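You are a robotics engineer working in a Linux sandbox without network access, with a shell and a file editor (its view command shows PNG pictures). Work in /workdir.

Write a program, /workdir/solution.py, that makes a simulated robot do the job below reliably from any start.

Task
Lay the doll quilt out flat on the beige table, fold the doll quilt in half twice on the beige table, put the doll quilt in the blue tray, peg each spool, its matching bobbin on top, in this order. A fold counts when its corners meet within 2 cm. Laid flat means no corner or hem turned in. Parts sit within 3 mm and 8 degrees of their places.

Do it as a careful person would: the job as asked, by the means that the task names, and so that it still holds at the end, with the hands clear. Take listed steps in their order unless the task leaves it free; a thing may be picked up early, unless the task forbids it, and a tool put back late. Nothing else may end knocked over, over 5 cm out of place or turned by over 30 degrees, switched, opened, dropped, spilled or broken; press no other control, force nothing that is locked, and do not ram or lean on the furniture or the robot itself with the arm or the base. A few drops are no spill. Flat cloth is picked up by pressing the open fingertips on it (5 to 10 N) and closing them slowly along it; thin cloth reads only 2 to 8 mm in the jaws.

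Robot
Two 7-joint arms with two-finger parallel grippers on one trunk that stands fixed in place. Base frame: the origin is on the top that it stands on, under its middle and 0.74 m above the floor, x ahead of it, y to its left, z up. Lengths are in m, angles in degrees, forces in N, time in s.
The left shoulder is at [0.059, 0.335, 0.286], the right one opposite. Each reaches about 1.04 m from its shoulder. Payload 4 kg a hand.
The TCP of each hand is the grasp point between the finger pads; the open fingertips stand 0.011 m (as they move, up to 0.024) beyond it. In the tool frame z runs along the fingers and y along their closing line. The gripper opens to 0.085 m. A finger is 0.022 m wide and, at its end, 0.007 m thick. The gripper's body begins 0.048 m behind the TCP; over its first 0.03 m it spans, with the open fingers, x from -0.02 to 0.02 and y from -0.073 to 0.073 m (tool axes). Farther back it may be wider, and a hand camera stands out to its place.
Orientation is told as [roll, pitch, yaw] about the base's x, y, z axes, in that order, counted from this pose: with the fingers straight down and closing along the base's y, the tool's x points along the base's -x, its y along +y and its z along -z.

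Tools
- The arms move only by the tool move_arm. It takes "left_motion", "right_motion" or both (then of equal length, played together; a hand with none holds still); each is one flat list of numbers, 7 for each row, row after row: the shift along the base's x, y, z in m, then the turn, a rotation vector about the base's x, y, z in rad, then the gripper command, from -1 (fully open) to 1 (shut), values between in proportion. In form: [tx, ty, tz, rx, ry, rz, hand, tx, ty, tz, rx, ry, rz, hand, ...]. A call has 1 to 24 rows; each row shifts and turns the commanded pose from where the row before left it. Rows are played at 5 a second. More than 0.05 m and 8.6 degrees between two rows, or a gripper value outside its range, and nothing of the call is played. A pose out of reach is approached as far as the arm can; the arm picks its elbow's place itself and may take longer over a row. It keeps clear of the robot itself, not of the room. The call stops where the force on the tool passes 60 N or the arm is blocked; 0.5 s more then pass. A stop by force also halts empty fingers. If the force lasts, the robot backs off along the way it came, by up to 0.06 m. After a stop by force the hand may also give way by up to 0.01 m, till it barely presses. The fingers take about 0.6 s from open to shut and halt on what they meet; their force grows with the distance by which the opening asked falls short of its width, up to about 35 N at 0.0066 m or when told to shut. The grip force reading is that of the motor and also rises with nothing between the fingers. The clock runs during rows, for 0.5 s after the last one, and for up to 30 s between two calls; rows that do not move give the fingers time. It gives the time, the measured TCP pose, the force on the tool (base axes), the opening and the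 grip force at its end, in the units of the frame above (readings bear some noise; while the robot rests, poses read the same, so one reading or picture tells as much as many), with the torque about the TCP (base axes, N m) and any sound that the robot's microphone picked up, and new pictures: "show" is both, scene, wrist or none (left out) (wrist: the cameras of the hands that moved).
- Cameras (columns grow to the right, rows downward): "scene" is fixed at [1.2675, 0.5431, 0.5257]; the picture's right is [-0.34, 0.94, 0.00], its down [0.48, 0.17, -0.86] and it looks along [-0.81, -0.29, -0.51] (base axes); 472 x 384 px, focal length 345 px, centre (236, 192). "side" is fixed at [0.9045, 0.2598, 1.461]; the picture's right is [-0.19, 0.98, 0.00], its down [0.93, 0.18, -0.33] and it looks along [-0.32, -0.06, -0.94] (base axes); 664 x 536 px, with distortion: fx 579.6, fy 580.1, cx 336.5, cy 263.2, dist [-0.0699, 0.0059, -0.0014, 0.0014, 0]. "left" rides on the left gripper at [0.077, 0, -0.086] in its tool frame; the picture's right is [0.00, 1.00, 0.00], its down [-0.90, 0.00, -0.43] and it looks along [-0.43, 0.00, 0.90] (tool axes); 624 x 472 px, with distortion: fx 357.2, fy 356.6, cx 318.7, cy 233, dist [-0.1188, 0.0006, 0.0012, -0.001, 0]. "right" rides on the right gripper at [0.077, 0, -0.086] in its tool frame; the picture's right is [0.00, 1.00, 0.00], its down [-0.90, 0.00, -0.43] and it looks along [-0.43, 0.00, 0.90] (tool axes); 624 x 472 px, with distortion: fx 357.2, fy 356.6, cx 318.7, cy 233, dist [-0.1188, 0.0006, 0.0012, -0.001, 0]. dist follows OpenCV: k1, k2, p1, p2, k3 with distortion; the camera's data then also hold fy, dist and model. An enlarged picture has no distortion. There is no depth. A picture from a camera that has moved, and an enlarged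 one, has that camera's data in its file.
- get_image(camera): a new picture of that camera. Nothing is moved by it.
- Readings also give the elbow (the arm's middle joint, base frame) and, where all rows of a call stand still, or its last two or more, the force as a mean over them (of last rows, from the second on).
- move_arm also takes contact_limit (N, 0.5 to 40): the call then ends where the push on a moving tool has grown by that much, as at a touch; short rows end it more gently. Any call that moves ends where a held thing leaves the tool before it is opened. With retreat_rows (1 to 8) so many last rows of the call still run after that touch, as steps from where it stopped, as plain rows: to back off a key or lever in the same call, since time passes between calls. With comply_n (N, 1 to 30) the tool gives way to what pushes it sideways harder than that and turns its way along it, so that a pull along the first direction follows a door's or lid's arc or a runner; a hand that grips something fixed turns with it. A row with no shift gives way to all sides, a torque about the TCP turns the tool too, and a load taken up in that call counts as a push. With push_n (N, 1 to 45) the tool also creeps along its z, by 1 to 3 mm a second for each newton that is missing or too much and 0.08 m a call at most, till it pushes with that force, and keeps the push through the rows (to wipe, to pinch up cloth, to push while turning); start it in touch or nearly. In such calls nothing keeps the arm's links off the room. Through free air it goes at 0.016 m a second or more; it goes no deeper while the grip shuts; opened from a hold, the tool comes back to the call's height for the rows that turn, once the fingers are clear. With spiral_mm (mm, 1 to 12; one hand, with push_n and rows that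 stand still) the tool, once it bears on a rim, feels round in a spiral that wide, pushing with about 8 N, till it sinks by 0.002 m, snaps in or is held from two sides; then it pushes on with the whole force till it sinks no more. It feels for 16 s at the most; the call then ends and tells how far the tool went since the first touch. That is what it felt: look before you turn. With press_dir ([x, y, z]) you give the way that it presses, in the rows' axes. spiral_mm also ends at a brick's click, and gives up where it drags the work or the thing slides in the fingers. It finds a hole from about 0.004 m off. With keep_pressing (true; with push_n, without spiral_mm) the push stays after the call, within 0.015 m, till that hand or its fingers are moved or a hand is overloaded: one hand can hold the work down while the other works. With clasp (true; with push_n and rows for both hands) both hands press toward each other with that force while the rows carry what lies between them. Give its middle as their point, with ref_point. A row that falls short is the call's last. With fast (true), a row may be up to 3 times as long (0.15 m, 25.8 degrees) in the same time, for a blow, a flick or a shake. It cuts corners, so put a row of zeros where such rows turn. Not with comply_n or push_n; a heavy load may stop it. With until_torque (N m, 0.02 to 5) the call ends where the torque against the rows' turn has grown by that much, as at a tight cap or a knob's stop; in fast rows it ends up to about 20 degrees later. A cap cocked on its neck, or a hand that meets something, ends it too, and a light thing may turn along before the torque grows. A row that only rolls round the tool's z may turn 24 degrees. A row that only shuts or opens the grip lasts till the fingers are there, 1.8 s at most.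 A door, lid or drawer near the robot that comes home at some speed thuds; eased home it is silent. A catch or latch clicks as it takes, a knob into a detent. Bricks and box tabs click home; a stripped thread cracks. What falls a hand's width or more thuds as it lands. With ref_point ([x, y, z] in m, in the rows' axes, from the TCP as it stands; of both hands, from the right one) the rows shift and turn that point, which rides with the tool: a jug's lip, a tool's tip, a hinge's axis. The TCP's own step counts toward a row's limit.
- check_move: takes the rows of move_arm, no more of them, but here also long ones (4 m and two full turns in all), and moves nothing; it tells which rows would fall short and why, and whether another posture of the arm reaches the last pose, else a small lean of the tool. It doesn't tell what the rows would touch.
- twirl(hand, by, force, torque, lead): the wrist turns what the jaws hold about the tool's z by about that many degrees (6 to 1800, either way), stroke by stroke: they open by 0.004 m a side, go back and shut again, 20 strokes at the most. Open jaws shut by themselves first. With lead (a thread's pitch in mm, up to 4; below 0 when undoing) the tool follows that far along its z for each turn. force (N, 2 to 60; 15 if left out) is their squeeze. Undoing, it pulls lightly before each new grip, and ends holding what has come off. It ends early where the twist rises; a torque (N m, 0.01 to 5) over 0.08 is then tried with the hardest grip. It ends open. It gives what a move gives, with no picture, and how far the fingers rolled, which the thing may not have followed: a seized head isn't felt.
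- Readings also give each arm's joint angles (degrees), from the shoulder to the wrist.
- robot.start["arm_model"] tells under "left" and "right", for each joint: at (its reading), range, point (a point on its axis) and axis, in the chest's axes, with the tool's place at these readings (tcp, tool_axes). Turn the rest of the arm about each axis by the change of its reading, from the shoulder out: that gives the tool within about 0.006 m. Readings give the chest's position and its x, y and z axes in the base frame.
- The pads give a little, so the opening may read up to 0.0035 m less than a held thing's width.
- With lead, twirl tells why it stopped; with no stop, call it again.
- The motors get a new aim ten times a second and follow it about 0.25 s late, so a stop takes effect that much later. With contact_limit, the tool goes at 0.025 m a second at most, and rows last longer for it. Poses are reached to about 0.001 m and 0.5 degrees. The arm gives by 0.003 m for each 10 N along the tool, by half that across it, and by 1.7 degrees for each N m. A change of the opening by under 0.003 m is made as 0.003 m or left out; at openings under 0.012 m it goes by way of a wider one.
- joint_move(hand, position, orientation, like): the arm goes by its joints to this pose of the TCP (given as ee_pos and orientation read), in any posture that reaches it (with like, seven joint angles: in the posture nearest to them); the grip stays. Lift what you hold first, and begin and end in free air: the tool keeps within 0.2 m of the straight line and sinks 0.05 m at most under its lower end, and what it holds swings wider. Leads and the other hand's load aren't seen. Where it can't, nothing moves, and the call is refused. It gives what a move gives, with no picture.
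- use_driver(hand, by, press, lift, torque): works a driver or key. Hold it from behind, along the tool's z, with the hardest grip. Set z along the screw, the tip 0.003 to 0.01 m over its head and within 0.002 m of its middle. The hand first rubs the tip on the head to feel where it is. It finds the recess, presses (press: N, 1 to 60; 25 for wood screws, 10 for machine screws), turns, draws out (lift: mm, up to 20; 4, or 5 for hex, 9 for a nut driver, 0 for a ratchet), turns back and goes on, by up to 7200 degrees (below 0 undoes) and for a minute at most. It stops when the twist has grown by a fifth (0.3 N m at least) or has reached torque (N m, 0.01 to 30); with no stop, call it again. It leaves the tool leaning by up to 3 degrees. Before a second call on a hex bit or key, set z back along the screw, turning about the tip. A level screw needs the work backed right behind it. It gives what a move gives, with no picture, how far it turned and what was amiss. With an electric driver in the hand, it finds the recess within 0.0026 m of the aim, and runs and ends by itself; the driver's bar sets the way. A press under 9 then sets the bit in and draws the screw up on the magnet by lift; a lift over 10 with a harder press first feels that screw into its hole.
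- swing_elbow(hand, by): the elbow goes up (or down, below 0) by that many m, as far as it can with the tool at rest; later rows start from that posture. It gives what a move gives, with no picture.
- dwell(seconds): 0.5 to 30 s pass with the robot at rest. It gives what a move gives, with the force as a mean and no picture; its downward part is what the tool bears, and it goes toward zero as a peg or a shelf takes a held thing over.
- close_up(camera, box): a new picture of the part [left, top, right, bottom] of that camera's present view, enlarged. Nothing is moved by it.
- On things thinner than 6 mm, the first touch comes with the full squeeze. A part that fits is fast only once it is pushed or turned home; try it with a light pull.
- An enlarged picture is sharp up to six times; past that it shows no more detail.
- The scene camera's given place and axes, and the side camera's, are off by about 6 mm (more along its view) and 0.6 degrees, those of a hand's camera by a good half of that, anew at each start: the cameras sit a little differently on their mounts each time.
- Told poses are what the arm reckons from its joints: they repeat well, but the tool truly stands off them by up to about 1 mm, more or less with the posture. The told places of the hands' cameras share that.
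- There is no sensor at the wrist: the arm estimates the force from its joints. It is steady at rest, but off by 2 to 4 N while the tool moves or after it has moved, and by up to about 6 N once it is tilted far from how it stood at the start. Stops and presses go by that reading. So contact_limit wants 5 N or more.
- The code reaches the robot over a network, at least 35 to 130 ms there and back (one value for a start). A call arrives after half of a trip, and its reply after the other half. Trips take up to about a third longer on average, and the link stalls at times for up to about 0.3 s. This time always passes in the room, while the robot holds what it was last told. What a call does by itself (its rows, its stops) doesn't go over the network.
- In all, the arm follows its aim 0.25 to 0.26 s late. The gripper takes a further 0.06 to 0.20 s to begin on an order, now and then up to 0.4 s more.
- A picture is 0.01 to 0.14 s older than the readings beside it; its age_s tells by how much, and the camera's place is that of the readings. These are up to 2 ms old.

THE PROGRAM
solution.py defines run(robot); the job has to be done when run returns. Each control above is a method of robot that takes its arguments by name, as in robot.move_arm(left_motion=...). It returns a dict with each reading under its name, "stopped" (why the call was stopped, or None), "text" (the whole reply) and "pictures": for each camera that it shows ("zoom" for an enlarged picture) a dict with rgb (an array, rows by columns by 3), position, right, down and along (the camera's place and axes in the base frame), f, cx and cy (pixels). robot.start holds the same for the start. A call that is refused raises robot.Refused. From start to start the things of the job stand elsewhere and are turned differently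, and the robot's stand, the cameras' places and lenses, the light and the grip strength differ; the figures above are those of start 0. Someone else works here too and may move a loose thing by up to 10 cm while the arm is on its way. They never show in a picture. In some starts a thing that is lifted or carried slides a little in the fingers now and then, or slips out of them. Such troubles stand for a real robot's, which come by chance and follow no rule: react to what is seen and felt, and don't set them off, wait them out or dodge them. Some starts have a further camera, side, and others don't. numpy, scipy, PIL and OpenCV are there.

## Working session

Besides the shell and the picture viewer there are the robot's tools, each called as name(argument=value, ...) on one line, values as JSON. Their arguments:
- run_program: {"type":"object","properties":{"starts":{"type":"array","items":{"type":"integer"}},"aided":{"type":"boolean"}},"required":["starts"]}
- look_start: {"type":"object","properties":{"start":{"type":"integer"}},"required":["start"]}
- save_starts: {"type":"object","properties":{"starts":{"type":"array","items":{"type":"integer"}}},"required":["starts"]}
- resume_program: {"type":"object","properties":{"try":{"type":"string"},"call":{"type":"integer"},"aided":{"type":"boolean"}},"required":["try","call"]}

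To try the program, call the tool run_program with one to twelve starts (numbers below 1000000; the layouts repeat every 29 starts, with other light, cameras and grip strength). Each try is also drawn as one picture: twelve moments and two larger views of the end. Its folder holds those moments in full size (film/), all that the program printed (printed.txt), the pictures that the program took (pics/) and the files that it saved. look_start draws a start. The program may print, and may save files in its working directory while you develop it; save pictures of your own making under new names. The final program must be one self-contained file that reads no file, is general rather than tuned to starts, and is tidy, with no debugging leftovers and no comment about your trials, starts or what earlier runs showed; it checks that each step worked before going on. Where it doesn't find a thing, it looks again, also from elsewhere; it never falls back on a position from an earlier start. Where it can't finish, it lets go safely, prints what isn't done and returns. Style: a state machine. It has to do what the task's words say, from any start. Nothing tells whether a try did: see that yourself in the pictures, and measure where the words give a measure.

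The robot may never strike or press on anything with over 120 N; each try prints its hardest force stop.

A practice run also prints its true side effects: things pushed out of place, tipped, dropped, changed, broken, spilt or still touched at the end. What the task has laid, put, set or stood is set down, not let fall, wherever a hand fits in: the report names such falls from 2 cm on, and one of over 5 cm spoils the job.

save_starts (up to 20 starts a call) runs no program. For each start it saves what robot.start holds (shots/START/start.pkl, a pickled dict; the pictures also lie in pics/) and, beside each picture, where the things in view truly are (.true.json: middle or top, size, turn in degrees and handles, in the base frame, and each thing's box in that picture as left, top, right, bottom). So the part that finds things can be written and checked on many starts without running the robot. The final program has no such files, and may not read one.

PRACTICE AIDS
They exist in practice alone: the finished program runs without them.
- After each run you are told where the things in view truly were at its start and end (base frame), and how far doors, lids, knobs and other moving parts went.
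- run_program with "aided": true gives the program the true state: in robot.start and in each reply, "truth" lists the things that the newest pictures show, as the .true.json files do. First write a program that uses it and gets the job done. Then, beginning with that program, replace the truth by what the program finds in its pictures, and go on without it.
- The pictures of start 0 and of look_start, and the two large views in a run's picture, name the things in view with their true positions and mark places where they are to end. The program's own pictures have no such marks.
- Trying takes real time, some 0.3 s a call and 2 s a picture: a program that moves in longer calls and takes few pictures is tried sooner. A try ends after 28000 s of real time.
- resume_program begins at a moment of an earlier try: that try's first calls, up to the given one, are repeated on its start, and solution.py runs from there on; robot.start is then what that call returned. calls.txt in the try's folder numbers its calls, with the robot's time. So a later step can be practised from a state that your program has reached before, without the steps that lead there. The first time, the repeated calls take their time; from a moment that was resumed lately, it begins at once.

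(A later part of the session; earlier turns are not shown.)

```bash
cd /workdir && cat src/f_cloth.py
```

```text
# ---------------------------------------------------------------------------- handling the quilt

@dataclass
class Pinch:
    """Where open fingertips press on the cloth, and how the hand shifts while they close."""
    xy: np.ndarray
    yaw: float
    lean: float
    width: float
    shift: tuple = (0.0, 0.0)


def stance(hand, direction, span):
    """The yaw and lean of one of two hands side by side, the left one toward the direction.

    Hands that are close lean apart, to keep their wrists clear of each other.
    """
    return direction + 180, np.interp(span, [0.13, 0.22], [9.0, 0.0]) * (-1 if hand == "left" else 1)


def pair(middle, z, direction, span, **way):
    """Way points for both hands side by side."""
    ways = {}
    for hand, side in zip(HANDS, (1, -1)):
        yaw, lean = stance(hand, direction, span)
        ways[hand] = dict(p=at(middle + side * span / 2 * along(direction), z), yaw=yaw,
                          tilt="reach" if span > 0.22 or z > 0.26 else leaning(yaw, lean)) | way
    return ways


def by_faces(tip, toward, pitch, gap=0.0, lean=0.0):
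    """The way point of a hand that takes cloth by its two faces.

    The fingers are pitched toward a direction, one of them above the other; tip is the lower one's.
    """
    axes = tool_axes(0.0, pitch * along(toward)) @ tool_axes(0.0).T @ tool_axes(toward + 90, leaning(toward + 90, lean))
    yaw, tilt = attitude(axes)
    return dict(p=tip - axes @ [0, np.sign(pitch) * gap / 2, tip_reach(gap)], yaw=yaw, tilt=tilt, gap=gap)


def all_in_reach(hand, ways):
    return all(in_reach(hand, way["p"], way["yaw"], way["tilt"]) for way in ways)


class QuiltHandler:
    """Looks at, spreads, folds and carries the quilt.

    Cloth is always lifted clear and then drawn over the table as it is lowered, so that it
    comes to lie straight behind the hands. One layer is pinched up from above. Several layers
    would shift on each other that way, so they are slid over the table's front edge and taken
    by their faces.
    """

    HELD_GAP = 0.0009
    OVERHANG = 0.021
    PITCH = 45.0
    STOW_ASIDE = 0.012
    SCOOP = ((0.0, -0.027), (0.0, -0.016), (-0.005, -0.008), (-0.007, 0.0), (-0.003, 0.008), (0.002, 0.012))
    ROLL = ((0.04, 0.03, 25), (0.1, 0.045, 5), (0.2, 0.05, -5), (0.4, 0.05, -10), (0.6, 0.048, -10), (0.8, 0.042, -10),
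            (0.93, 0.03, -20), (1.0, 0.018, -45))
    INTO_TRAY = ((0.145, 0.215, 30), (0.145, 0.168, 30), (0.10, 0.158, 30), (0.05, 0.135, 35), (0.005, 0.10, 35),
                 (-0.03, 0.068, 35), (-0.055, 0.046, 30), (-0.068, 0.034, 25))

    def __init__(self, arms, eyes, scene):
        self.arms, self.eyes, self.scene = arms, eyes, scene
        self.area = None
        self.untouched = False
        self.drawn = np.zeros(2)
        self.curl = 0.0
        self.expected = None

    def look(self):
        """Finds the quilt's whole outline from above, with more pictures where one doesn't do."""
        scene, middle = self.scene, self.area.centre
        near = scene.quilt.centre if scene.quilt else middle if self.expected is None else self.expected
        self.expected = None
        spots = [middle + u * U + v * V for u, v in ((0.27, 0.1), (-0.3, -0.05), (0.27, -0.12), (0, 0))]
        aim, views = near, []
        for _ in range(5):
            hand = "right" if -0.15 < (aim - middle) @ U < 0.12 and (aim - middle) @ V < 0.15 else "left"
            self.arms.park(HANDS[hand == "left"])
            offset, height = (0.11, 0.51) if hand == "right" else (0.0, 0.42)
            views.append(self.eyes.look_down(hand, aim - offset * U, height, TABLE_YAW + 180))
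            scene.note_furniture(views[-1])
            quilt = find_quilt(views, near, scene)
            if quilt is None:
                aim, views = spots[0], []
                near, spots = aim, spots[1:] + spots[:1]
            elif len(quilt.hidden):
                aim = 0.7 * quilt.hidden[len(quilt.hidden) // 2] + 0.3 * quilt.centre
            else:
                scene.quilt, self.untouched = quilt, True
                show(quilt)  #DBG
                return quilt
        scene.quilt = None
        for hand in HANDS:
            self.strip_off(hand)
        raise Mishap("the whole quilt doesn't show")

    def strip_off(self, hand):
        """Trails any cloth that clings to a hand over the work area, and pulls free while the other hand holds it down."""
        arms, area, other = self.arms, self.area, HANDS[hand == "left"]
        outward = area.axes[0] if hand == "left" else -area.axes[0]
        low, high = (pair(area.centre + 0.07 * outward, z, area.angle, 0.14, gap=0.02) for z in (0.04, 0.15))
        log('STRIP', hand)  #DBG
        arms.park(other)
        behind = at(area.centre - 0.08 * outward, 0.28)
        arms.travel(hand, behind, low[hand]["yaw"], reaching_tilt(hand, behind), height=0.28)
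        arms.go(hand, low[hand])
        arms.go(other, dict(high[other], p=high[other]["p"] - at(0.12 * outward, 0.0)), high[other], low[other])
        arms.go(other, dict(p=at(arms.pos(other), 0.005)), step=0.005, contact_limit=10)
        arms.go(hand, dict(p=at(arms.pos(hand)[:2] + 0.06 * outward, 0.25)), may_stop=True)
        self.release(HANDS, 0.02)

    def feasible(self, pinches):
        """Gives each pinch the least lean that its hand can take there; tells whether all have one."""
        obstacles = self.scene.obstacles(cloth=False)
        for hand, pinch in pinches.items():
            for lean in sorted(pinch.lean + np.arange(-30, 31, 2), key=lambda lean: abs(lean - pinch.lean)):
                tilt = leaning(pinch.yaw, lean)
                if (all(in_reach(hand, at(pinch.xy, z), pinch.yaw, tilt) for z in (0.02, 0.12))
                        and clearance(at(pinch.xy, 0.022), tool_axes(pinch.yaw, tilt), pinch.width, obstacles) > 0.005):
                    pinch.lean = lean
                    break
            else:
                return False
        return True

    def touch(self, pinches, quilt):
        """Sets the open fingertips on the cloth, after a closer look at each spot."""
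        arms, self.untouched = self.arms, False
        ways = {h: [dict(p=at(p.xy, 0.10), yaw=p.yaw, tilt=leaning(p.yaw, p.lean), gap=p.width)] for h, p in pinches.items()}
        if len(pinches) == 2:
            apart = pinches["left"].xy - pinches["right"].xy
            aside = unit(apart) * max(0.32 - norm(apart), 0.0) / 2
            for hand, side in zip(HANDS, (1, -1)):
                ways[hand].insert(0, dict(ways[hand][0], p=at(pinches[hand].xy + side * aside, 0.17)))
        else:
            (hand, only), = pinches.items()
            arms.park(HANDS[hand == "left"])
            ways[hand].insert(0, dict(ways[hand][0], p=at(only.xy, 0.17)))
        arms.move(ways)
        for hand, pinch in pinches.items():
            if norm(arms.pos(hand) - at(pinch.xy, 0.10)) > 0.006:
                raise Mishap("the %s hand doesn't get to the quilt" % hand)
            if quilt is None: continue  #DBG
            drift = quilt.drift(self.eyes.look(hand), pinch.xy)
            if drift is not None:
                pinch.xy = pinch.xy + drift
            elif not quilt.still_at(self.eyes.last, pinch.xy):
                raise Mishap("the quilt has moved")
        arms.move({h: [dict(p=at(p.xy, 0.036), yaw=p.yaw, tilt=leaning(p.yaw, p.lean))] for h, p in pinches.items()})
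        arms.move({h: [dict(p=at(p.xy, 0.005))] for h, p in pinches.items()}, step=0.005, contact_limit=6)
        mark('touch', arms)  #DBG

    def pinch(self, pinches, quilt):
        """Presses the open fingertips on the cloth and closes them along it."""
        arms = self.arms
        self.touch(pinches, quilt)
        arms.play({h: [[*np.divide(p.shift, 4), 0, 0, 0, 0, grip] for grip in np.linspace(arms.grip[h], 1, 5)[1:]]
                   + [[0, 0, 0, 0, 0, 0, 1]] for h, p in pinches.items()}, push_n=7)
        mark('closed', arms)  #DBG
        self.check_grip(pinches)

    def check_grip(self, hands):
        for hand in hands:
            if self.arms.gap(hand) < self.HELD_GAP:
                raise Mishap("the %s hand has no cloth" % hand)

    def carry(self, pairs, step=0.045):
        self.arms.move({h: [ways[h] for ways in pairs] for h in HANDS}, step=step)
        mark('carried', self.arms)  #DBG
        self.check_grip(HANDS)

    def held_pair(self):
        """The middle between the hands, and the direction and distance from the right one to the left."""
        left, right = (self.arms.pos(h)[:2] for h in HANDS)
        return (left + right) / 2, heading(left - right), norm(left - right)

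    def release(self, hands, gap):
        """Opens the fingers and draws them out of the cloth, the two hands away from each other."""
        arms = self.arms
        arms.set_gap(hands, gap)
        out = {h: arms.pos(h) - 0.05 * arms.axes(h)[:, 2] for h in hands}
        ways = {h: [dict(p=p), dict(p=at(p, max(p[2], 0.13)))] for h, p in out.items()}
        if len(hands) == 2:
            middle, direction, span = self.held_pair()
            for hand, way in pair(middle, 0.2, direction, max(span, 0.32)).items():
                ways[hand].append(dict(p=way["p"], tilt="reach"))
        while arms.move(ways, may_stop=True) and "left the tool" in arms.read["stopped"]:
            pass
        mark('released', arms)  #DBG

    def put_down(self):
        """After a mishap, lowers whatever cloth is still held onto the work area and lets go."""
        arms, area = self.arms, self.area
        shut = [h for h in HANDS if arms.grip[h] > 0.99]
        if any(arms.gap(h) >= self.HELD_GAP and arms.pos(h)[2] > 0.06 for h in shut):
            middle, direction, span = self.held_pair()
            high = 0.39
            path = [(area.centre + 0.06 * V, high), (area.centre + 0.03 * V, 0.2), (area.centre - 0.1 * V, 0.05)]
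            if len(shut) == 2:
                pairs = [pair(middle, high, direction, span)] + [pair(xy, z, area.angle, span) for xy, z in path]
                ways = {h: [ways[h] for ways in pairs] for h in HANDS}
            else:
                ways = {h: [dict(p=at(xy, z), tilt="reach") for xy, z in [(arms.pos(h), high)] + path] for h in shut}
            arms.move(ways, may_stop=True)
            self.scene.quilt = None
        if shut:
            self.release(shut, 0.04)

    def slide(self, hand, shift, turn=0.0, step=0.012):
        """Slides all layers together under the pressing fingertips, then lifts the hand off."""
        arms, count = self.arms, 2 + int(max(norm(shift) / step, abs(turn) / 3))
        arms.play({hand: [[*shift / count, 0, 0, 0, np.radians(turn) / count, arms.grip[hand]]] * count}, push_n=5)
        mark('slid', arms)  #DBG
        arms.go(hand, dict(p=at(arms.pos(hand), 0.1)))

    def tow(self, quilt):
        """Drags a quilt that lies off to the left into both hands' reach, by the near end of a hem, which draws that hem straight."""
        i = (quilt.outline @ unit(1.1 * V - U) + 0.02 * quilt.is_hem).argmax()
        spot = Pinch(quilt.outline[i] + 0.036 * quilt.inward_at(i), TABLE_YAW + 180, 0.0, 0.03)
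        if not self.feasible({"left": spot}):
            return False
        log('TOW', spot.xy @ np.c_[U, V], spot.lean)  #DBG
        self.touch({"left": spot}, quilt)
        goal = self.area.centre + 0.12 * V - 0.02 * U
        self.slide("left", goal - spot.xy, step=0.025)
        self.scene.quilt, self.expected, self.drawn = None, goal + 0.15 * U, -V
        return True

    def drape(self, quilt, skip):
        """Lifts the quilt by a corner, or the likeliest thing to one, and draws it out along its diagonal."""
        arms, hand = self.arms, "left"
        merit = (np.minimum(quilt.turn, 90) / 90 + quilt.is_hem + 4 * np.linalg.norm(quilt.outline - quilt.centre, axis=1))
        choices = []
        for i in np.argsort(-merit):
            if len(choices) <= skip and all(norm(quilt.outline[i] - c.xy) > 0.05 for c in choices):
                inward = quilt.inward_at(i)
                options = [Pinch(quilt.outline[i] + 0.037 * inward, heading(inward) + turn, 0.0, 0.048, 0.024 * inward) for turn in (0, 180)]
                choices += [p for p in options if self.feasible({hand: p})][:1]
        if not choices:
            raise Mishap("no edge of the quilt is in reach")
        log('DRAPE', skip, round(choices[-1].xy @ U, 3), round(choices[-1].xy @ V, 3))  #DBG
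        self.pinch({hand: choices[-1]}, quilt)
        forward = -unit(self.area.axes.sum(0))
        ways = [dict(p=at(self.area.centre + d * forward, z), yaw=heading(forward) - 90, tilt="reach")
                for d, z in ((-0.28, 0.48), (-0.23, 0.34), (0.12, 0.07), (0.21, 0.04))]
        arms.go(hand, dict(p=at(arms.pos(hand), 0.12)), dict(p=at((arms.pos(hand)[:2] + quilt.centre) / 2, 0.36), tilt="reach"), ways[0])
        mark('hanging', arms)  #DBG
        self.check_grip([hand])
        arms.go(hand, *ways[1:], step=0.035)
        self.release([hand], 0.05)
        self.scene.quilt, self.drawn = None, forward
        return True

    def edge_pinches(self, edge, inset, depth, width, lengthwise=False):
        """A pinch near each end of an edge, across it or along it, or None if the hands can't get there."""
        for give in ((0, 0), (0.025, 0), (0, 0.025), (0.05, 0), (0, 0.05)):
            spots = edge.spots(inset + give[0], inset + give[1])
            if abs(wrap(heading(spots[0] - spots[1]) - TABLE_YAW - 35)) > 90:
                spots.reverse()
            apart, pinches = spots[0] - spots[1], {}
            for hand, spot, side in zip(HANDS, spots, (1, -1)):
                xy = spot + depth * edge.inward
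                pinches[hand] = (Pinch(xy, heading(apart) + 90, 0.0, width, -side * width / 2 * unit(apart)) if lengthwise else
                                 Pinch(xy, *stance(hand, heading(apart), norm(apart)), width, width / 2 * edge.inward))
            if norm(apart) > (0.225 if lengthwise else 0.13) and self.feasible(pinches):
                return pinches
        return None

    def room_for(self, middles, span):
        """The least narrowing of the span, and shift along the work area, that keep low hands about these middles off all things."""
        things, axis = cKDTree(self.scene.obstacles(cloth=False)[:, :2]), self.area.axes[0]
        for less, shift in product(np.arange(0, 0.13, 0.01), (0, 0.01, -0.01, 0.02, -0.02, 0.03, -0.03)):
            if things.query([xy + (shift + side * (span - less) / 2) * axis for xy in middles for side in (1, -1)])[0].min() > 0.03:
                break
        log('room', less, shift)  #DBG
        return less, shift * axis

    def spread(self, quilt, edges, turn_over=False, lengthwise=False):
        """Lifts the quilt by the best of these edges, pulls that taut and lays it down square.

        The best is a long hem that trailed when the quilt was last laid down. Pinches along the
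        edge take only its outermost finger's breadth, and so leave out the layers that end before.
< truncated lines 288-307 >
....move({h: [dict(p=at(arms.pos(h), 0.12))] for h in HANDS})
        self.carry([hands((middle + quilt.centre) / 2, 0.3, direction, span),
                    hands(centre - 0.08 * forward, 0.39, (direction + area.angle) / 2, span),
                    hands(centre - 0.16 * forward, 0.39, area.angle, span)])
        taut = hands(centre - 0.16 * forward, 0.39, area.angle, max(span, 0.37))
        arms.move({h: [dict(p=taut[h]["p"])] for h in HANDS}, step=0.004, contact_limit=5)
        log('stretch', round(span, 3), round(self.held_pair()[2], 3))  #DBG
        self.check_grip(HANDS)
        span = max(span, self.held_pair()[2] - 0.008)
        less, shift = self.room_for([centre + d * forward for d in (0.07, 0.1, 0.13, 0.16, 0.19)], span + 0.06 * lengthwise)
        centre, span = centre + shift, span - less
        ending = ((0.145, 0.036),) if lengthwise else ((0.145, 0.07), (0.11, 0.033))
        for path in (((-0.21, 0.35), (-0.18, 0.29), (0.03, 0.10)), ending):
            self.carry([hands(centre + d * forward, z, area.angle, span) for d, z in path], step=0.03)
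        if lengthwise or not turn_over:
            ahead, aside = (0.02, 0.025) if lengthwise else (0.045, 0.004)
            arms.move({h: [dict(p=at(arms.pos(h), 0.015))] for h in HANDS}, step=0.005, contact_limit=5)
            arms.play({h: [[*(ahead * forward + outward * aside * area.axes[0]) / 4, 0, 0, 0, 0, grip]
                           for grip in np.linspace(1, grip_command(0.05), 5)[1:]] for h, outward in zip(HANDS, (1, -1))}, push_n=5)
        self.release(HANDS, 0.05)
        self.scene.quilt, self.drawn = None, forward
        return True

    def wipe_out(self, quilt):
        """Turns out a corner that lies over: the shut fingertips slide under it, lift it over and press it down."""
        arms, flap = self.arms, quilt.corner_gaps.max()
        corner = quilt.corners[quilt.corner_gaps.argmax()]
        inward = unit(quilt.centre - corner)
        for hand, turn in product(HANDS[::-1], (0, 180)):
            spot = Pinch(corner + 0.011 * inward, heading(inward) + turn, 0.0, 0.0)
            if self.feasible({hand: spot}) and abs(spot.lean) < 5:
                break
        else:
            return False
        log('WIPE', hand, turn, quilt.corner_gaps.round(3))  #DBG
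        arc = [(2 * flap + 0.02, 0.03), (2 * flap + 0.02, 0.003), (1.8 * flap, 0.003), (1.5 * flap, 0.55 * flap),
               (flap, 0.7 * flap), (-0.008, 0.55 * flap)]
        ways = [dict(p=at(spot.xy + d * inward, z + tip_reach(0.0))) for d, z in arc]
        self.untouched = False
        arms.park(HANDS[hand == "left"])
        arms.travel(hand, ways[0]["p"], spot.yaw, leaning(spot.yaw, spot.lean), gap=0.0)
        arms.go(hand, *ways[1:], step=0.006)
        arms.go(hand, dict(p=at(arms.pos(hand), 0.01)), step=0.005, contact_limit=5)
        mark('wiped', arms)  #DBG
        arms.go(hand, dict(p=at(arms.pos(hand), 0.1)))
        return True

    def smooth(self, quilt):
        """Presses on a whole hem and drags the quilt by it, which draws out the rucks behind."""
        arms, area = self.arms, self.area
        hems = [edge for edge in quilt.edges if edge.hem > 0.85 and edge.length > 0.27 and abs(edge.inward @ area.axes[1]) > 0.8]
        drags = []
        for edge in hems:
            spots = self.edge_pinches(edge, 0.035, 0.024, 0.02)
            forward = -np.sign(edge.inward @ area.axes[1]) * area.axes[1]
            lead = (edge.points.mean(0) - area.centre) @ forward
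            if spots and lead < QUILT_SIDE / 2 + 0.03:
                drags.append((np.ptp(edge.depths) + 0.2 * lead, edge, spots, forward, lead))
        if not drags:
            return False
        _, edge, spots, forward, lead = min(drags, key=lambda drag: drag[0])
        log('SMOOTH', round(lead, 3), forward @ V)  #DBG
        self.touch(spots, quilt)
        middle, _, span = self.held_pair()
        aside = (middle - area.centre) @ area.axes[0] - np.clip((edge.points.mean(0) - area.centre) @ area.axes[0], -0.03, 0.03)
        goal = area.centre + (max(QUILT_SIDE / 2, lead + np.clip(0.5 * (1 - quilt.share), 0.045, 0.09)) - 0.024) * forward + aside * area.axes[0]
        less, shift = self.room_for([goal - 0.03 * forward, goal, goal + 0.015 * forward], span)
        arms.play({h: [[*(way["p"] - arms.pos(h))[:2] / 7, 0, 0, 0, 0, arms.grip[h]]] * 7
                   for h, way in pair(goal + shift, 0.0, area.angle, span + 0.008 - less).items()}, push_n=5)
        self.release(HANDS, 0.02)
        self.scene.quilt = None
        return True

    def press_corners(self, quilt):
        """Presses each corner down, in a few dabs from inside toward its tip, and notes how far the worst still curls."""
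        arms, (lengthwise, crosswise) = self.arms, quilt.box.axes
        self.curl, gaps = 1.0, []
        for corners, out in ((quilt.corners[:2], crosswise), (quilt.corners[:1:-1], -crosswise)):
            sides = dict(zip(HANDS, (lengthwise, -lengthwise)))
            pinches = {h: Pinch(corner - 0.034 * sides[h] - 0.043 * out, *stance(h, quilt.box.angle, QUILT_SIDE), 0.03)
                       for h, corner in zip(HANDS, corners)}
            if not self.feasible(pinches):
                return False
            log('IRON')  #DBG
            self.touch(pinches, quilt)
            arms.play({h: [[0, 0, 0, 0, 0, 0, arms.grip[h]]] for h in HANDS}, push_n=8)
            for aside, ahead in ((0.023, 0.0), (0.0, 0.02)):
                dab = {h: [(0, 0, 0.012), (0, 0, 0), at(aside * sides[h] + ahead * out, 0), (0, 0, -0.012), (0, 0, 0), (0, 0, 0)] for h in HANDS}
                arms.play({h: [[*shift, 0, 0, 0, arms.grip[h]] for shift in dab[h]] for h in HANDS})
                mark('dab', arms)  #DBG
            tips = {h: arms.pos(h)[:2] + 0.011 * sides[h] + 0.023 * out for h in HANDS}
            arms.move({h: [dict(p=at(arms.pos(h), 0.09)), camera_at(at(tips[h] + 0.035 * (sides[h] + out), 0.216), heading(-out), 0.0)]
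                       for h in HANDS}, may_stop=True)
            gaps += [corner_gap(self.eyes.look(h), tips[h], (-sides[h], -out)) for h in HANDS]
            log('curls', np.round(gaps, 4), qtruth())  #DBG
        self.curl = max(gaps)
        return True

    @property
    def lane(self):
        """How far along the table the folded quilt's middle has to lie to pass by the tray."""
        return max(float((self.scene.tray.rim(0.01) @ U).max()) + QUILT_SIDE / 4 + 0.035, 0.3)

    def first_fold_pinches(self, quilt):
        """A pinch at either end of the quilt's middle line across the table, or None if the hands can't get there."""
        ends = quilt.corners.reshape(2, 2, 2).mean(1)
        direction = heading(ends[0] - ends[1])
        pinches = {h: Pinch(end - side * 0.0165 * along(direction), direction, 0.0, 0.05) for h, end, side in zip(HANDS, ends, (1, -1))}
        return pinches if self.feasible(pinches) else None

    def fold_once(self, quilt):
        """Lifts the flat quilt along its middle and lays the two halves down on each other, square to the front edge."""
        self.touch(self.first_fold_pinches(quilt), quilt)
        self.arms.play({h: [[0, 0, 0, 0, 0, 0, grip_command(gap)] for gap in (0.041, 0.032, 0.023)] for h in HANDS}, push_n=7)
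        mark('ridge', self.arms)  #DBG
        self.arms.play({h: [[0, 0, 0.007, 0, 0, 0, self.arms.grip[h]], [0, 0, 0, 0, 0, 0, grip_command(0.013)], [0, 0, 0, 0, 0, 0, 1]] for h in HANDS})
        mark('closed', self.arms)  #DBG
        self.check_grip(HANDS)
        middle, direction, span = self.held_pair()
        goal, angle = (self.lane - 0.07) * U + (FRONT_EDGE + QUILT_SIDE / 2 + 0.04) * V, heading(V)
        self.carry([pair(middle, 0.05, direction, span, yaw=direction), pair(middle + 0.04 * U, 0.2, direction, span, yaw=direction)]
                   + [pair(goal + behind * U, z, angle, span, yaw=angle) for behind, z in
                      ((0.31, 0.20), (0.29, 0.178), (0.21, 0.152), (0.15, 0.12), (0.07, 0.053), (0.03, 0.034), (0.0, 0.034))], step=0.03)
        self.release(HANDS, 0.05)
        self.scene.quilt, self.expected = None, goal + 0.07 * U

    def press_on(self, quilt, spot):
        """Sets the right hand's open fingertips on the folded quilt; gives the spot as a closer look found it."""
        pinch = Pinch(spot, quilt.box.angle + 90, 0.0, FULL_GAP)
        if not self.feasible({"right": pinch}):
            raise Mishap("the right hand can't get onto the quilt")
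        self.touch({"right": pinch}, quilt)
        return pinch.xy

    def lined_up(self, quilt):
        """Whether the folded quilt lies in the lane, square to the front edge."""
        box = quilt.box
        return abs(box.angle - TABLE_YAW) < 5 and -0.025 < box.centre @ U - self.lane < 0.03

    def line_up(self, quilt):
        box = quilt.box
        spot = self.press_on(quilt, box.centre)
        self.slide("right", (self.lane - spot @ U) * U, TABLE_YAW - box.angle)

    def slide_out(self, quilt):
        """Slides the folded quilt's front end over the table's edge; gives its corners as closer looks then find them."""
        arms, corners, inward = self.arms, quilt.corners, quilt.box.axes[1]
        end = corners[2:].mean(0)
        spots = [end + 0.075 * inward, corners[:2].mean(0) - 0.04 * inward]
        found = self.press_on(quilt, spots[0])
        shift = inward * (FRONT_EDGE - self.OVERHANG - (end + found - spots[0]) @ V) / (inward @ V)
        self.slide("right", shift)
        shift, moved = shift + found - spots[0], []
        for spot in spots:
            arms.go("right", dict(p=at(spot + shift, 0.1)))
            drift = quilt.drift(self.eyes.look("right"), spot, shift, most=0.02)
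            if drift is None:
                raise Mishap("the quilt didn't slide along")
            moved.append(spot + shift + drift)
        length = spots[1] - spots[0]
        turn = np.radians(wrap(heading(moved[1] - moved[0]) - heading(length))) * min(norm(length) / 0.15, 1.0)**2
        turned = np.array([[np.cos(turn), np.sin(turn)], [-np.sin(turn), np.cos(turn)]])
        return np.array([moved[k] + (corner - spots[k]) @ turned for corner, k in zip(corners, (1, 1, 0, 0))])

    def take_front_end(self, corners, aside):
        """Takes the end that hangs over the table's edge by its faces, so far aside of its middle.

        Gives the fingertips' place, the direction of the cloth from there, and the hand's sideways lean.
        """
        arms, end = self.arms, corners[2:].mean(0)
        toward = heading(corners[:2].mean(0) - end)
        edge = (end @ U + aside) * U + FRONT_EDGE * V

        def way(inside, z, gap=FULL_GAP):
            return by_faces(at(edge + (inside - 0.008 * np.sin(np.radians(lean))) * V, z), toward, self.PITCH, gap, lean)

        for lean in range(0, 31, 3):
            under = [way(-0.055, 0.04), way(-0.05, 0.0), way(-0.03, -0.028), way(-0.012, -0.028)]
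            if all_in_reach("right", under):
                break
        log('TAKE lean', lean, 'toward', round(toward - 135, 1), 'lane', round(self.lane, 3), 'corners', (corners @ np.c_[U, V] * 1000).round().tolist(), qtruth())  #DBG
        try:
            arms.go("right", dict(p=at(end, 0.1)), *under)
            mark('under', arms)  #DBG
            arms.go("right", *[way(*place) for place in self.SCOOP], step=0.005)
        except Mishap:
            arms.go("right", way(-0.05, -0.01), way(-0.055, 0.06), may_stop=True)
            raise
        arms.go("right", *[way(*self.SCOOP[-1], gap) for gap in (0.07, 0.055, 0.04, 0.028, 0.016, 0.008, 0.0, 0.0)])
        mark('shut', arms)  #DBG
        self.check_grip(["right"])
        return arms.pos("right") + tip_reach(0.0) * arms.axes("right")[:, 2], toward, lean

    def swing(self, ways, step=0.025):
        self.arms.go("right", *ways, step=step)
        mark('swung', self.arms)  #DBG
        self.check_grip(["right"])

    def draw_out(self, tip, toward, pitch, rise=0.006):
        """Raises the upper finger and draws the lower one out from under the end of the cloth."""
        arms, away = self.arms, -np.sign(pitch) * along(toward)
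        arms.go("right", *[by_faces(tip, toward, pitch, gap) for gap in (0.014, 0.026, 0.026)])
        mark('open', arms)  #DBG
        arms.go("right", *[by_faces(tip + at(d * away, z), toward, pitch, 0.026) for d, z in ((0.028, rise), (0.04, 0.07))], step=0.015)
        mark('out', arms)  #DBG
        self.scene.quilt = None

    def fold_twice(self, quilt):
        """Rolls the strip's front half over, low and with its end bent up, till the open corner lies on the far one."""
        corners = self.slide_out(quilt)
        start, toward, lean = self.take_front_end(corners, 0.021)
        far, near, inward = corners[0], corners[3], along(toward)
        goal = start[:2] + far - near + (0.004 - 2 * (start[:2] - near) @ inward) * inward
        log('TURN goal', (goal[:2] @ np.c_[U, V]).round(4))  #DBG
        self.swing([by_faces(at(start[:2] + share * (goal - start[:2]), z), toward, pitch, lean=lean * (1 - share))
                    for share, z, pitch in self.ROLL])
        _, z, pitch = self.ROLL[-1]
        self.draw_out(at(goal, z), toward, pitch)
        self.expected = corners[:2].mean(0) - QUILT_SIDE / 4 * inward

    def hang(self, quilt):
        """Lifts the packet by its second fold till its layers hang straight; gives the spot below it."""
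        start, toward, lean = self.take_front_end(self.slide_out(quilt), self.STOW_ASIDE)
        length, inward = QUILT_SIDE / 2 - self.OVERHANG, along(toward)
        tail = start[:2] + length * inward
        self.swing([by_faces(at(tail - length * np.cos(angle) * inward, start[2] + (length + 0.01) * np.sin(angle)), toward,
                             min(90 - np.degrees(angle), self.PITCH), lean=lean) for angle in np.radians([20, 40, 60, 75])]
                   + [by_faces(at(tail - 0.02 * inward, 0.222), toward, 0)], step=0.03)
        return tail

    def stow(self, quilt):
        """Draws the hanging packet over the tray's rim and down into the tray, square with the walls."""
        tray = self.scene.tray
        square = (tray.angle - TABLE_YAW + 45) % 90 - 45
        for toward in TABLE_YAW + square + np.array([180, 90, 270]):
            lay = [by_faces(at(tray.centre + behind * along(toward) - self.STOW_ASIDE * along(toward + 90), z), toward, pitch) for behind, z, pitch in self.INTO_TRAY]
            if all_in_reach("right", lay):
                break
        else:
            raise Mishap("the tray is out of reach")
        tail = self.hang(quilt)
        log('STOW toward', round(toward - TABLE_YAW), 'tray', (tray.centre @ np.c_[U, V]).round(3))  #DBG
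        self.swing([by_faces(at((tail + tray.centre) / 2, 0.22), (heading(V) + toward) / 2, 10), lay[0]], step=0.035)
        self.swing(lay[1:])
        behind, z, pitch = self.INTO_TRAY[-1]
        self.draw_out(at(tray.centre + behind * along(toward) - self.STOW_ASIDE * along(toward + 90), z), toward, pitch, rise=0.03)
```

run_program(starts=[53,54,55,56,58,59,60,62,63,64,66,69], aided=true)

```text
start 53: the program ran to its end; ended at 435 s after 198 calls; force stops 0; side effects: none; picture: runs/082_start53/film.png
truly, at the start (base frame, m): doll quilt middle [0.547, 0.454, 0.021], its own corners [[0.601, 0.43, 0.001], [0.555, 0.366, 0.001], [0.457, 0.561, 0.001], [0.615, 0.584, 0.006]], 27% lying open; beige table top [0.172, 0.082, 0.0], turned 45.0 degrees; basket top [0.201, -0.145, 0.004], turned 57.0 degrees; peg stand middle [0.682, 0.363, 0.042], turned 27.0 degrees; teal quilting spool middle [0.559, 0.261, 0.022], turned -93.0 degrees; teal bobbin middle [0.717, 0.176, 0.014], turned -17.0 degrees; orange quilting spool middle [0.772, 0.291, 0.03], turned 43.0 degrees; orange bobbin middle [0.778, 0.223, 0.014], turned 43.0 degrees; blue tray middle [0.201, -0.145, 0.02], turned 57.0 degrees
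truly, at the end (base frame, m): doll quilt middle [0.448, -0.005, 0.016], its own corners [[0.388, 0.039, 0.001], [0.462, -0.016, 0.017], [0.443, 0.085, 0.007], [0.465, -0.037, 0.009]], 20% lying open; beige table top [0.172, 0.082, 0.0], turned 45.0 degrees; basket top [0.201, -0.145, 0.004], turned 57.0 degrees; peg stand middle [0.705, 0.428, 0.042], turned 13.0 degrees; teal quilting spool middle [0.775, 0.289, 0.074], turned -84.0 degrees; teal bobbin middle [0.717, 0.176, 0.014], turned -17.0 degrees; orange quilting spool middle [0.774, 0.291, 0.03], turned 45.0 degrees; orange bobbin middle [0.778, 0.223, 0.014], turned 43.0 degrees; blue tray middle [0.201, -0.145, 0.02], turned 57.0 degrees; peg stand parts board middle [0.776, 0.258, 0.004], turned 43.0 degrees
lay the quilt out flat: stopped in row 3 (left hand): the arm was blocked (upper arm on something outside); the commanded pose is now the measured one
lay the quilt out flat: stopped in row 9 (left hand): the arm was blocked (upper arm on something outside); the commanded pose is now the measured one
lay the quilt out flat: the left hand falls short
lay the quilt out flat: stopped in row 9 (left hand): the arm was blocked (upper arm on something outside); the commanded pose is now the measured one
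lay the quilt out flat: the left hand falls short
lay the quilt out flat: stopped in row 14 (left hand): the arm was blocked (upper arm on something outside); the commanded pose is now the measured one
lay the quilt out flat: stopped in row 2 (left hand): the arm was blocked (upper arm on something outside); the commanded pose is now the measured one
lay the quilt out flat: the left hand falls short
lay the quilt out flat: stopped in row 14 (left hand): the arm was blocked (upper arm on something outside); the commanded pose is now the measured one
lay the quilt out flat: stopped in row 2 (left hand): the arm was blocked (upper arm on something outside); the commanded pose is now the measured one
lay the quilt out flat: the left hand falls short
lay the quilt out flat: the left hand falls short
lay the quilt out flat: the left hand falls short
Not done: lay the quilt out flat; fold the quilt in half; fold the quilt in half again; put the quilt in the tray; see that the quilt lies folded in the tray; peg the spools and bobbins; see that the spools and bobbins sit on their pegs

start 54: the program ran to its end; ended at 353 s after 192 calls; force stops 0; side effects: none; picture: runs/082_start54/film.png
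truly, at the start (base frame, m): doll quilt middle [0.52, 0.475, 0.018], its own corners [[0.557, 0.473, 0.001], [0.525, 0.395, 0.001], [0.44, 0.576, 0.001], [0.588, 0.61, 0.002]], 28% lying open; beige table top [0.172, 0.082, 0.0], turned 45.0 degrees; basket top [0.216, -0.124, 0.004], turned 38.0 degrees; peg stand middle [0.674, 0.376, 0.042], turned 38.0 degrees; teal quilting spool middle [0.655, 0.048, 0.022], turned -145.0 degrees; teal bobbin middle [0.704, 0.128, 0.006], turned -94.0 degrees; orange quilting spool middle [0.784, 0.3, 0.03], turned 52.0 degrees; orange bobbin middle [0.801, 0.234, 0.014], turned 52.0 degrees; blue tray middle [0.216, -0.124, 0.02], turned 38.0 degrees
truly, at the end (base frame, m): doll quilt middle [0.217, -0.107, 0.01], its own corners [[0.11, -0.084, 0.008], [0.115, -0.097, 0.005], [0.108, -0.093, 0.005], [0.108, -0.095, 0.009]], 24% lying open; beige table top [0.172, 0.082, 0.0], turned 45.0 degrees; basket top [0.216, -0.123, 0.004], turned 38.0 degrees; peg stand middle [0.674, 0.376, 0.042], turned 38.0 degrees; teal quilting spool middle [0.67, 0.261, 0.022], turned -136.0 degrees; teal bobbin middle [0.73, 0.23, 0.014], turned -83.0 degrees; orange quilting spool middle [0.784, 0.3, 0.03], turned 52.0 degrees; orange bobbin middle [0.801, 0.234, 0.014], turned 52.0 degrees; blue tray middle [0.216, -0.123, 0.02], turned 38.0 degrees

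start 55: the program ran to its end; ended at 397 s after 220 calls; force stops 0; side effects: none; picture: runs/082_start55/film.png
truly, at the start (base frame, m): doll quilt middle [0.52, 0.437, 0.021], its own corners [[0.558, 0.448, 0.001], [0.564, 0.367, 0.001], [0.427, 0.409, 0.001], [0.494, 0.603, 0.003]], 27% lying open; beige table top [0.172, 0.082, 0.0], turned 45.0 degrees; basket top [0.204, -0.148, 0.004], turned 48.0 degrees; peg stand middle [0.68, 0.312, 0.042], turned 47.0 degrees; teal quilting spool middle [0.772, 0.412, 0.022], turned 165.0 degrees; teal bobbin middle [0.826, 0.382, 0.006], turned -26.0 degrees; orange quilting spool middle [0.779, 0.289, 0.03], turned 45.0 degrees; orange bobbin middle [0.787, 0.221, 0.014], turned 45.0 degrees; blue tray middle [0.204, -0.148, 0.02], turned 48.0 degrees
truly, at the end (base frame, m): doll quilt middle [0.457, 0.14, 0.001], its own corners [[0.689, 0.134, 0.002], [0.461, -0.091, 0.001], [0.219, 0.141, 0.001], [0.461, 0.372, 0.009]], 100% lying open; beige table top [0.172, 0.082, 0.0], turned 45.0 degrees; basket top [0.204, -0.148, 0.004], turned 48.0 degrees; peg stand middle [0.68, 0.312, 0.042], turned 47.0 degrees; teal quilting spool middle [0.772, 0.412, 0.022], turned 165.0 degrees; teal bobbin middle [0.826, 0.382, 0.006], turned -26.0 degrees; orange quilting spool middle [0.779, 0.289, 0.03], turned 45.0 degrees; orange bobbin middle [0.787, 0.221, 0.014], turned 45.0 degrees; blue tray middle [0.204, -0.148, 0.02], turned 48.0 degrees
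lay the quilt out flat: stopped in row 3 (left hand): the held thing left the tool; the commanded pose is now the measured one
fold the quilt in half: stopped in row 2 (left hand): the held thing left the tool; the commanded pose is now the measured one
Not done: fold the quilt in half; fold the quilt in half again; put the quilt in the tray; see that the quilt lies folded in the tray; peg the spools and bobbins; see that the spools and bobbins sit on their pegs

start 56: the program ran to its end; ended at 553 s after 309 calls; force stops 0; side effects: none; picture: runs/082_start56/film.png
truly, at the start (base frame, m): doll quilt middle [0.519, 0.466, 0.019], its own corners [[0.564, 0.468, 0.003], [0.551, 0.389, 0.001], [0.434, 0.515, 0.001], [0.505, 0.625, 0.002]], 27% lying open; beige table top [0.172, 0.082, 0.0], turned 45.0 degrees; basket top [0.264, -0.144, 0.004], turned 34.0 degrees; peg stand middle [0.706, 0.334, 0.042], turned 46.0 degrees; teal quilting spool middle [0.584, 0.25, 0.022], turned 21.0 degrees; teal bobbin middle [0.544, 0.218, 0.006], turned -96.0 degrees; orange quilting spool middle [0.779, 0.278, 0.03], turned 44.0 degrees; orange bobbin middle [0.787, 0.21, 0.014], turned 44.0 degrees; blue tray middle [0.264, -0.144, 0.02], turned 34.0 degrees
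truly, at the end (base frame, m): doll quilt middle [0.271, -0.135, 0.007], its own corners [[0.158, -0.114, 0.006], [0.166, -0.119, 0.007], [0.16, -0.11, 0.005], [0.158, -0.118, 0.005]], 27% lying open; beige table top [0.172, 0.082, 0.0], turned 45.0 degrees; basket top [0.264, -0.144, 0.004], turned 34.0 degrees; peg stand middle [0.706, 0.334, 0.042], turned 46.0 degrees; teal quilting spool middle [0.639, 0.39, 0.022], turned 36.0 degrees; teal bobbin middle [0.679, 0.44, 0.006], turned -94.0 degrees; orange quilting spool middle [0.779, 0.278, 0.03], turned 44.0 degrees; orange bobbin middle [0.787, 0.21, 0.014], turned 44.0 degrees; blue tray middle [0.264, -0.144, 0.02], turned 34.0 degrees

start 58: the program ran to its end; ended at 557 s after 285 calls; force stops 0; side effects: none; picture: runs/082_start58/film.png
truly, at the start (base frame, m): doll quilt middle [0.53, 0.477, 0.019], its own corners [[0.569, 0.499, 0.003], [0.582, 0.421, 0.001], [0.423, 0.541, 0.001], [0.497, 0.623, 0.001]], 26% lying open; beige table top [0.172, 0.082, 0.0], turned 45.0 degrees; basket top [0.26, -0.167, 0.004], turned 35.0 degrees; peg stand middle [0.693, 0.369, 0.042], turned 70.0 degrees; teal quilting spool middle [0.627, 0.167, 0.022], turned -77.0 degrees; teal bobbin middle [0.885, 0.338, 0.006], turned -5.0 degrees; orange quilting spool middle [0.774, 0.284, 0.03], turned 47.0 degrees; orange bobbin middle [0.785, 0.217, 0.014], turned 47.0 degrees; blue tray middle [0.26, -0.167, 0.02], turned 35.0 degrees
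truly, at the end (base frame, m): doll quilt middle [0.266, -0.155, 0.008], its own corners [[0.16, -0.123, 0.005], [0.168, -0.138, 0.019], [0.159, -0.128, 0.009], [0.157, -0.13, 0.005]], 26% lying open; beige table top [0.172, 0.082, 0.0], turned 45.0 degrees; basket top [0.26, -0.167, 0.004], turned 35.0 degrees; peg stand middle [0.693, 0.369, 0.042], turned 70.0 degrees; teal quilting spool middle [0.72, 0.22, 0.03], turned -71.0 degrees; teal bobbin middle [0.885, 0.338, 0.006], turned -5.0 degrees; orange quilting spool middle [0.774, 0.284, 0.03], turned 47.0 degrees; orange bobbin middle [0.785, 0.217, 0.014], turned 47.0 degrees; blue tray middle [0.26, -0.167, 0.02], turned 35.0 degrees

start 59: the program ran to its end; ended at 247 s after 129 calls; force stops 0; side effects: none; picture: runs/082_start59/film.png
truly, at the start (base frame, m): doll quilt middle [0.49, 0.496, 0.022], its own corners [[0.538, 0.517, 0.001], [0.542, 0.433, 0.001], [0.38, 0.54, 0.001], [0.505, 0.637, 0.002]], 27% lying open; beige table top [0.172, 0.082, 0.0], turned 45.0 degrees; basket top [0.22, -0.191, 0.004], turned 35.0 degrees; peg stand middle [0.665, 0.346, 0.042], turned 39.0 degrees; teal quilting spool middle [0.917, 0.311, 0.022], turned 156.0 degrees; teal bobbin middle [0.698, 0.194, 0.014], turned 106.0 degrees; orange quilting spool middle [0.767, 0.275, 0.03], turned 52.0 degrees; orange bobbin middle [0.783, 0.209, 0.014], turned 52.0 degrees; blue tray middle [0.22, -0.191, 0.02], turned 35.0 degrees
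truly, at the end (base frame, m): doll quilt middle [0.231, -0.179, 0.006], its own corners [[0.119, -0.15, 0.008], [0.129, -0.154, 0.01], [0.122, -0.154, 0.005], [0.12, -0.155, 0.007]], 26% lying open; beige table top [0.172, 0.082, 0.0], turned 45.0 degrees; basket top [0.22, -0.191, 0.004], turned 35.0 degrees; peg stand middle [0.665, 0.346, 0.042], turned 39.0 degrees; teal quilting spool middle [0.917, 0.311, 0.022], turned 156.0 degrees; teal bobbin middle [0.698, 0.194, 0.014], turned 106.0 degrees; orange quilting spool middle [0.767, 0.275, 0.03], turned 52.0 degrees; orange bobbin middle [0.783, 0.209, 0.014], turned 52.0 degrees; blue tray middle [0.22, -0.191, 0.02], turned 35.0 degrees

start 60: the program ran to its end; ended at 424 s after 215 calls; force stops 0; side effects: none; picture: runs/082_start60/film.png
truly, at the start (base frame, m): doll quilt middle [0.535, 0.447, 0.016], its own corners [[0.569, 0.455, 0.006], [0.591, 0.393, 0.001], [0.407, 0.473, 0.008], [0.51, 0.605, 0.002]], 31% lying open; beige table top [0.172, 0.082, 0.0], turned 45.0 degrees; basket top [0.236, -0.164, 0.004], turned 22.0 degrees; peg stand middle [0.696, 0.374, 0.042], turned 57.0 degrees; teal quilting spool middle [0.895, 0.327, 0.022], turned -23.0 degrees; teal bobbin middle [0.633, 0.239, 0.006], turned -6.0 degrees; orange quilting spool middle [0.782, 0.276, 0.03], turned 39.0 degrees; orange bobbin middle [0.784, 0.207, 0.014], turned 39.0 degrees; blue tray middle [0.236, -0.164, 0.02], turned 22.0 degrees
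truly, at the end (base frame, m): doll quilt middle [0.242, -0.151, 0.008], its own corners [[0.143, -0.103, 0.005], [0.148, -0.102, 0.007], [0.145, -0.102, 0.006], [0.143, -0.108, 0.005]], 26% lying open; beige table top [0.172, 0.082, 0.0], turned 45.0 degrees; basket top [0.236, -0.164, 0.004], turned 22.0 degrees; peg stand middle [0.696, 0.374, 0.042], turned 57.0 degrees; teal quilting spool middle [0.895, 0.327, 0.022], turned -23.0 degrees; teal bobbin middle [0.72, 0.221, 0.014], turned -7.0 degrees; orange quilting spool middle [0.782, 0.276, 0.03], turned 39.0 degrees; orange bobbin middle [0.784, 0.207, 0.014], turned 39.0 degrees; blue tray middle [0.236, -0.164, 0.02], turned 22.0 degrees

start 62: the program ran to its end; ended at 351 s after 183 calls; force stops 0; side effects: none; picture: runs/082_start62/film.png
truly, at the start (base frame, m): doll quilt middle [0.54, 0.442, 0.02], its own corners [[0.581, 0.455, 0.001], [0.582, 0.329, 0.001], [0.417, 0.462, 0.004], [0.532, 0.6, 0.001]], 31% lying open; beige table top [0.172, 0.082, 0.0], turned 45.0 degrees; basket top [0.224, -0.158, 0.004], turned 43.0 degrees; peg stand middle [0.658, 0.334, 0.042], turned 38.0 degrees; teal quilting spool middle [0.842, 0.289, 0.03], turned -169.0 degrees; teal bobbin middle [0.632, 0.051, 0.006], turned 83.0 degrees; orange quilting spool middle [0.773, 0.288, 0.03], turned 44.0 degrees; orange bobbin middle [0.781, 0.22, 0.014], turned 44.0 degrees; blue tray middle [0.224, -0.158, 0.02], turned 43.0 degrees
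truly, at the end (base frame, m): doll quilt middle [0.228, -0.147, 0.009], its own corners [[0.119, -0.128, 0.008], [0.129, -0.145, 0.005], [0.116, -0.139, 0.005], [0.116, -0.133, 0.005]], 26% lying open; beige table top [0.172, 0.082, 0.0], turned 45.0 degrees; basket top [0.224, -0.158, 0.004], turned 43.0 degrees; peg stand middle [0.658, 0.334, 0.042], turned 38.0 degrees; teal quilting spool middle [0.842, 0.289, 0.03], turned -169.0 degrees; teal bobbin middle [0.719, 0.23, 0.014], turned 100.0 degrees; orange quilting spool middle [0.773, 0.288, 0.03], turned 44.0 degrees; orange bobbin middle [0.781, 0.22, 0.014], turned 44.0 degrees; blue tray middle [0.224, -0.158, 0.02], turned 43.0 degrees

start 63: the program ran to its end; ended at 303 s after 157 calls; force stops 0; side effects: none; picture: runs/082_start63/film.png
truly, at the start (base frame, m): doll quilt middle [0.518, 0.475, 0.017], its own corners [[0.559, 0.481, 0.001], [0.547, 0.397, 0.001], [0.402, 0.548, 0.001], [0.576, 0.619, 0.002]], 29% lying open; beige table top [0.172, 0.082, 0.0], turned 45.0 degrees; basket top [0.269, -0.157, 0.004], turned 45.0 degrees; peg stand middle [0.685, 0.319, 0.042], turned 40.0 degrees; teal quilting spool middle [0.717, 0.188, 0.03], turned 56.0 degrees; teal bobbin middle [0.655, 0.472, 0.006], turned 141.0 degrees; orange quilting spool middle [0.776, 0.282, 0.03], turned 45.0 degrees; orange bobbin middle [0.784, 0.214, 0.014], turned 45.0 degrees; blue tray middle [0.269, -0.157, 0.02], turned 45.0 degrees
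truly, at the end (base frame, m): doll quilt middle [0.274, -0.144, 0.006], its own corners [[0.16, -0.143, 0.01], [0.169, -0.14, 0.015], [0.16, -0.139, 0.007], [0.16, -0.145, 0.007]], 27% lying open; beige table top [0.172, 0.082, 0.0], turned 45.0 degrees; basket top [0.269, -0.157, 0.004], turned 45.0 degrees; peg stand middle [0.685, 0.319, 0.042], turned 40.0 degrees; teal quilting spool middle [0.717, 0.188, 0.03], turned 56.0 degrees; teal bobbin middle [0.655, 0.472, 0.006], turned 141.0 degrees; orange quilting spool middle [0.776, 0.282, 0.03], turned 45.0 degrees; orange bobbin middle [0.784, 0.214, 0.014], turned 45.0 degrees; blue tray middle [0.269, -0.157, 0.02], turned 45.0 degrees

start 64: the program ran to its end; ended at 250 s after 151 calls; force stops 0; side effects: none; picture: runs/082_start64/film.png
truly, at the start (base frame, m): doll quilt middle [0.589, 0.515, 0.021], its own corners [[0.622, 0.528, 0.001], [0.616, 0.432, 0.001], [0.449, 0.504, 0.001], [0.593, 0.672, 0.001]], 30% lying open; beige table top [0.172, 0.082, 0.0], turned 45.0 degrees; basket top [0.228, -0.183, 0.004], turned 59.0 degrees; peg stand middle [0.653, 0.353, 0.042], turned 42.0 degrees; teal quilting spool middle [0.755, 0.406, 0.022], turned -101.0 degrees; teal bobbin middle [0.497, 0.252, 0.006], turned 105.0 degrees; orange quilting spool middle [0.779, 0.289, 0.03], turned 45.0 degrees; orange bobbin middle [0.787, 0.221, 0.014], turned 45.0 degrees; blue tray middle [0.228, -0.183, 0.02], turned 59.0 degrees
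truly, at the end (base frame, m): doll quilt middle [0.401, 0.202, 0.001], its own corners [[0.641, 0.205, 0.001], [0.404, -0.028, 0.001], [0.166, 0.201, 0.001], [0.396, 0.436, 0.001]], 100% lying open; beige table top [0.172, 0.082, 0.0], turned 45.0 degrees; basket top [0.228, -0.183, 0.004], turned 59.0 degrees; peg stand middle [0.653, 0.353, 0.042], turned 42.0 degrees; teal quilting spool middle [0.755, 0.406, 0.022], turned -101.0 degrees; teal bobbin middle [0.719, 0.23, 0.014], turned 105.0 degrees; orange quilting spool middle [0.779, 0.289, 0.03], turned 45.0 degrees; orange bobbin middle [0.787, 0.221, 0.014], turned 45.0 degrees; blue tray middle [0.228, -0.183, 0.02], turned 59.0 degrees
fold the quilt in half: stopped in row 2 (left hand): the held thing left the tool; the commanded pose is now the measured one
Not done: fold the quilt in half; fold the quilt in half again; put the quilt in the tray; see that the quilt lies folded in the tray; peg the spools and bobbins; see that the spools and bobbins sit on their pegs

start 66: the program ran to its end; ended at 349 s after 186 calls; force stops 0; side effects: none; picture: runs/082_start66/film.png
truly, at the start (base frame, m): doll quilt middle [0.585, 0.492, 0.021], its own corners [[0.631, 0.51, 0.001], [0.637, 0.38, 0.005], [0.462, 0.483, 0.001], [0.531, 0.645, 0.002]], 29% lying open; beige table top [0.172, 0.082, 0.0], turned 45.0 degrees; basket top [0.227, -0.147, 0.004], turned 41.0 degrees; peg stand middle [0.653, 0.343, 0.042], turned 30.0 degrees; teal quilting spool middle [0.733, 0.193, 0.03], turned -8.0 degrees; teal bobbin middle [0.64, 0.072, 0.006], turned 116.0 degrees; orange quilting spool middle [0.778, 0.298, 0.03], turned 45.0 degrees; orange bobbin middle [0.787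, 0.23, 0.014], turned 45.0 degrees; blue tray middle [0.227, -0.147, 0.02], turned 41.0 degrees
truly, at the end (base frame, m): doll quilt middle [0.229, -0.13, 0.008], its own corners [[0.126, -0.109, 0.008], [0.129, -0.119, 0.005], [0.121, -0.113, 0.005], [0.119, -0.112, 0.005]], 26% lying open; beige table top [0.172, 0.082, 0.0], turned 45.0 degrees; basket top [0.227, -0.147, 0.004], turned 41.0 degrees; peg stand middle [0.653, 0.343, 0.042], turned 30.0 degrees; teal quilting spool middle [0.733, 0.193, 0.03], turned -8.0 degrees; teal bobbin middle [0.78, 0.389, 0.006], turned 98.0 degrees; orange quilting spool middle [0.778, 0.298, 0.03], turned 45.0 degrees; orange bobbin middle [0.787, 0.23, 0.014], turned 45.0 degrees; blue tray middle [0.227, -0.147, 0.02], turned 41.0 degrees
clear the work area: the teal bobbin isn't under the hand

start 69: the program ran to its end; ended at 272 s after 141 calls; force stops 0; side effects: none; picture: runs/082_start69/film.png
truly, at the start (base frame, m): doll quilt middle [0.497, 0.504, 0.02], its own corners [[0.552, 0.491, 0.001], [0.49, 0.424, 0.001], [0.424, 0.609, 0.001], [0.573, 0.637, 0.003]], 29% lying open; beige table top [0.172, 0.082, 0.0], turned 45.0 degrees; basket top [0.238, -0.13, 0.004], turned 66.0 degrees; peg stand middle [0.672, 0.348, 0.042], turned 30.0 degrees; teal quilting spool middle [0.513, 0.243, 0.022], turned -133.0 degrees; teal bobbin middle [0.888, 0.345, 0.006], turned 36.0 degrees; orange quilting spool middle [0.779, 0.289, 0.03], turned 45.0 degrees; orange bobbin middle [0.787, 0.221, 0.014], turned 45.0 degrees; blue tray middle [0.238, -0.13, 0.02], turned 66.0 degrees
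truly, at the end (base frame, m): doll quilt middle [0.238, -0.117, 0.008], its own corners [[0.131, -0.154, 0.006], [0.144, -0.152, 0.008], [0.13, -0.15, 0.005], [0.134, -0.154, 0.005]], 26% lying open; beige table top [0.172, 0.082, 0.0], turned 45.0 degrees; basket top [0.238, -0.13, 0.004], turned 66.0 degrees; peg stand middle [0.672, 0.348, 0.042], turned 30.0 degrees; teal quilting spool middle [0.72, 0.23, 0.03], turned -132.0 degrees; teal bobbin middle [0.888, 0.345, 0.006], turned 36.0 degrees; orange quilting spool middle [0.779, 0.289, 0.03], turned 45.0 degrees; orange bobbin middle [0.787, 0.221, 0.014], turned 45.0 degrees; blue tray middle [0.238, -0.13, 0.02], turned 66.0 degrees
```

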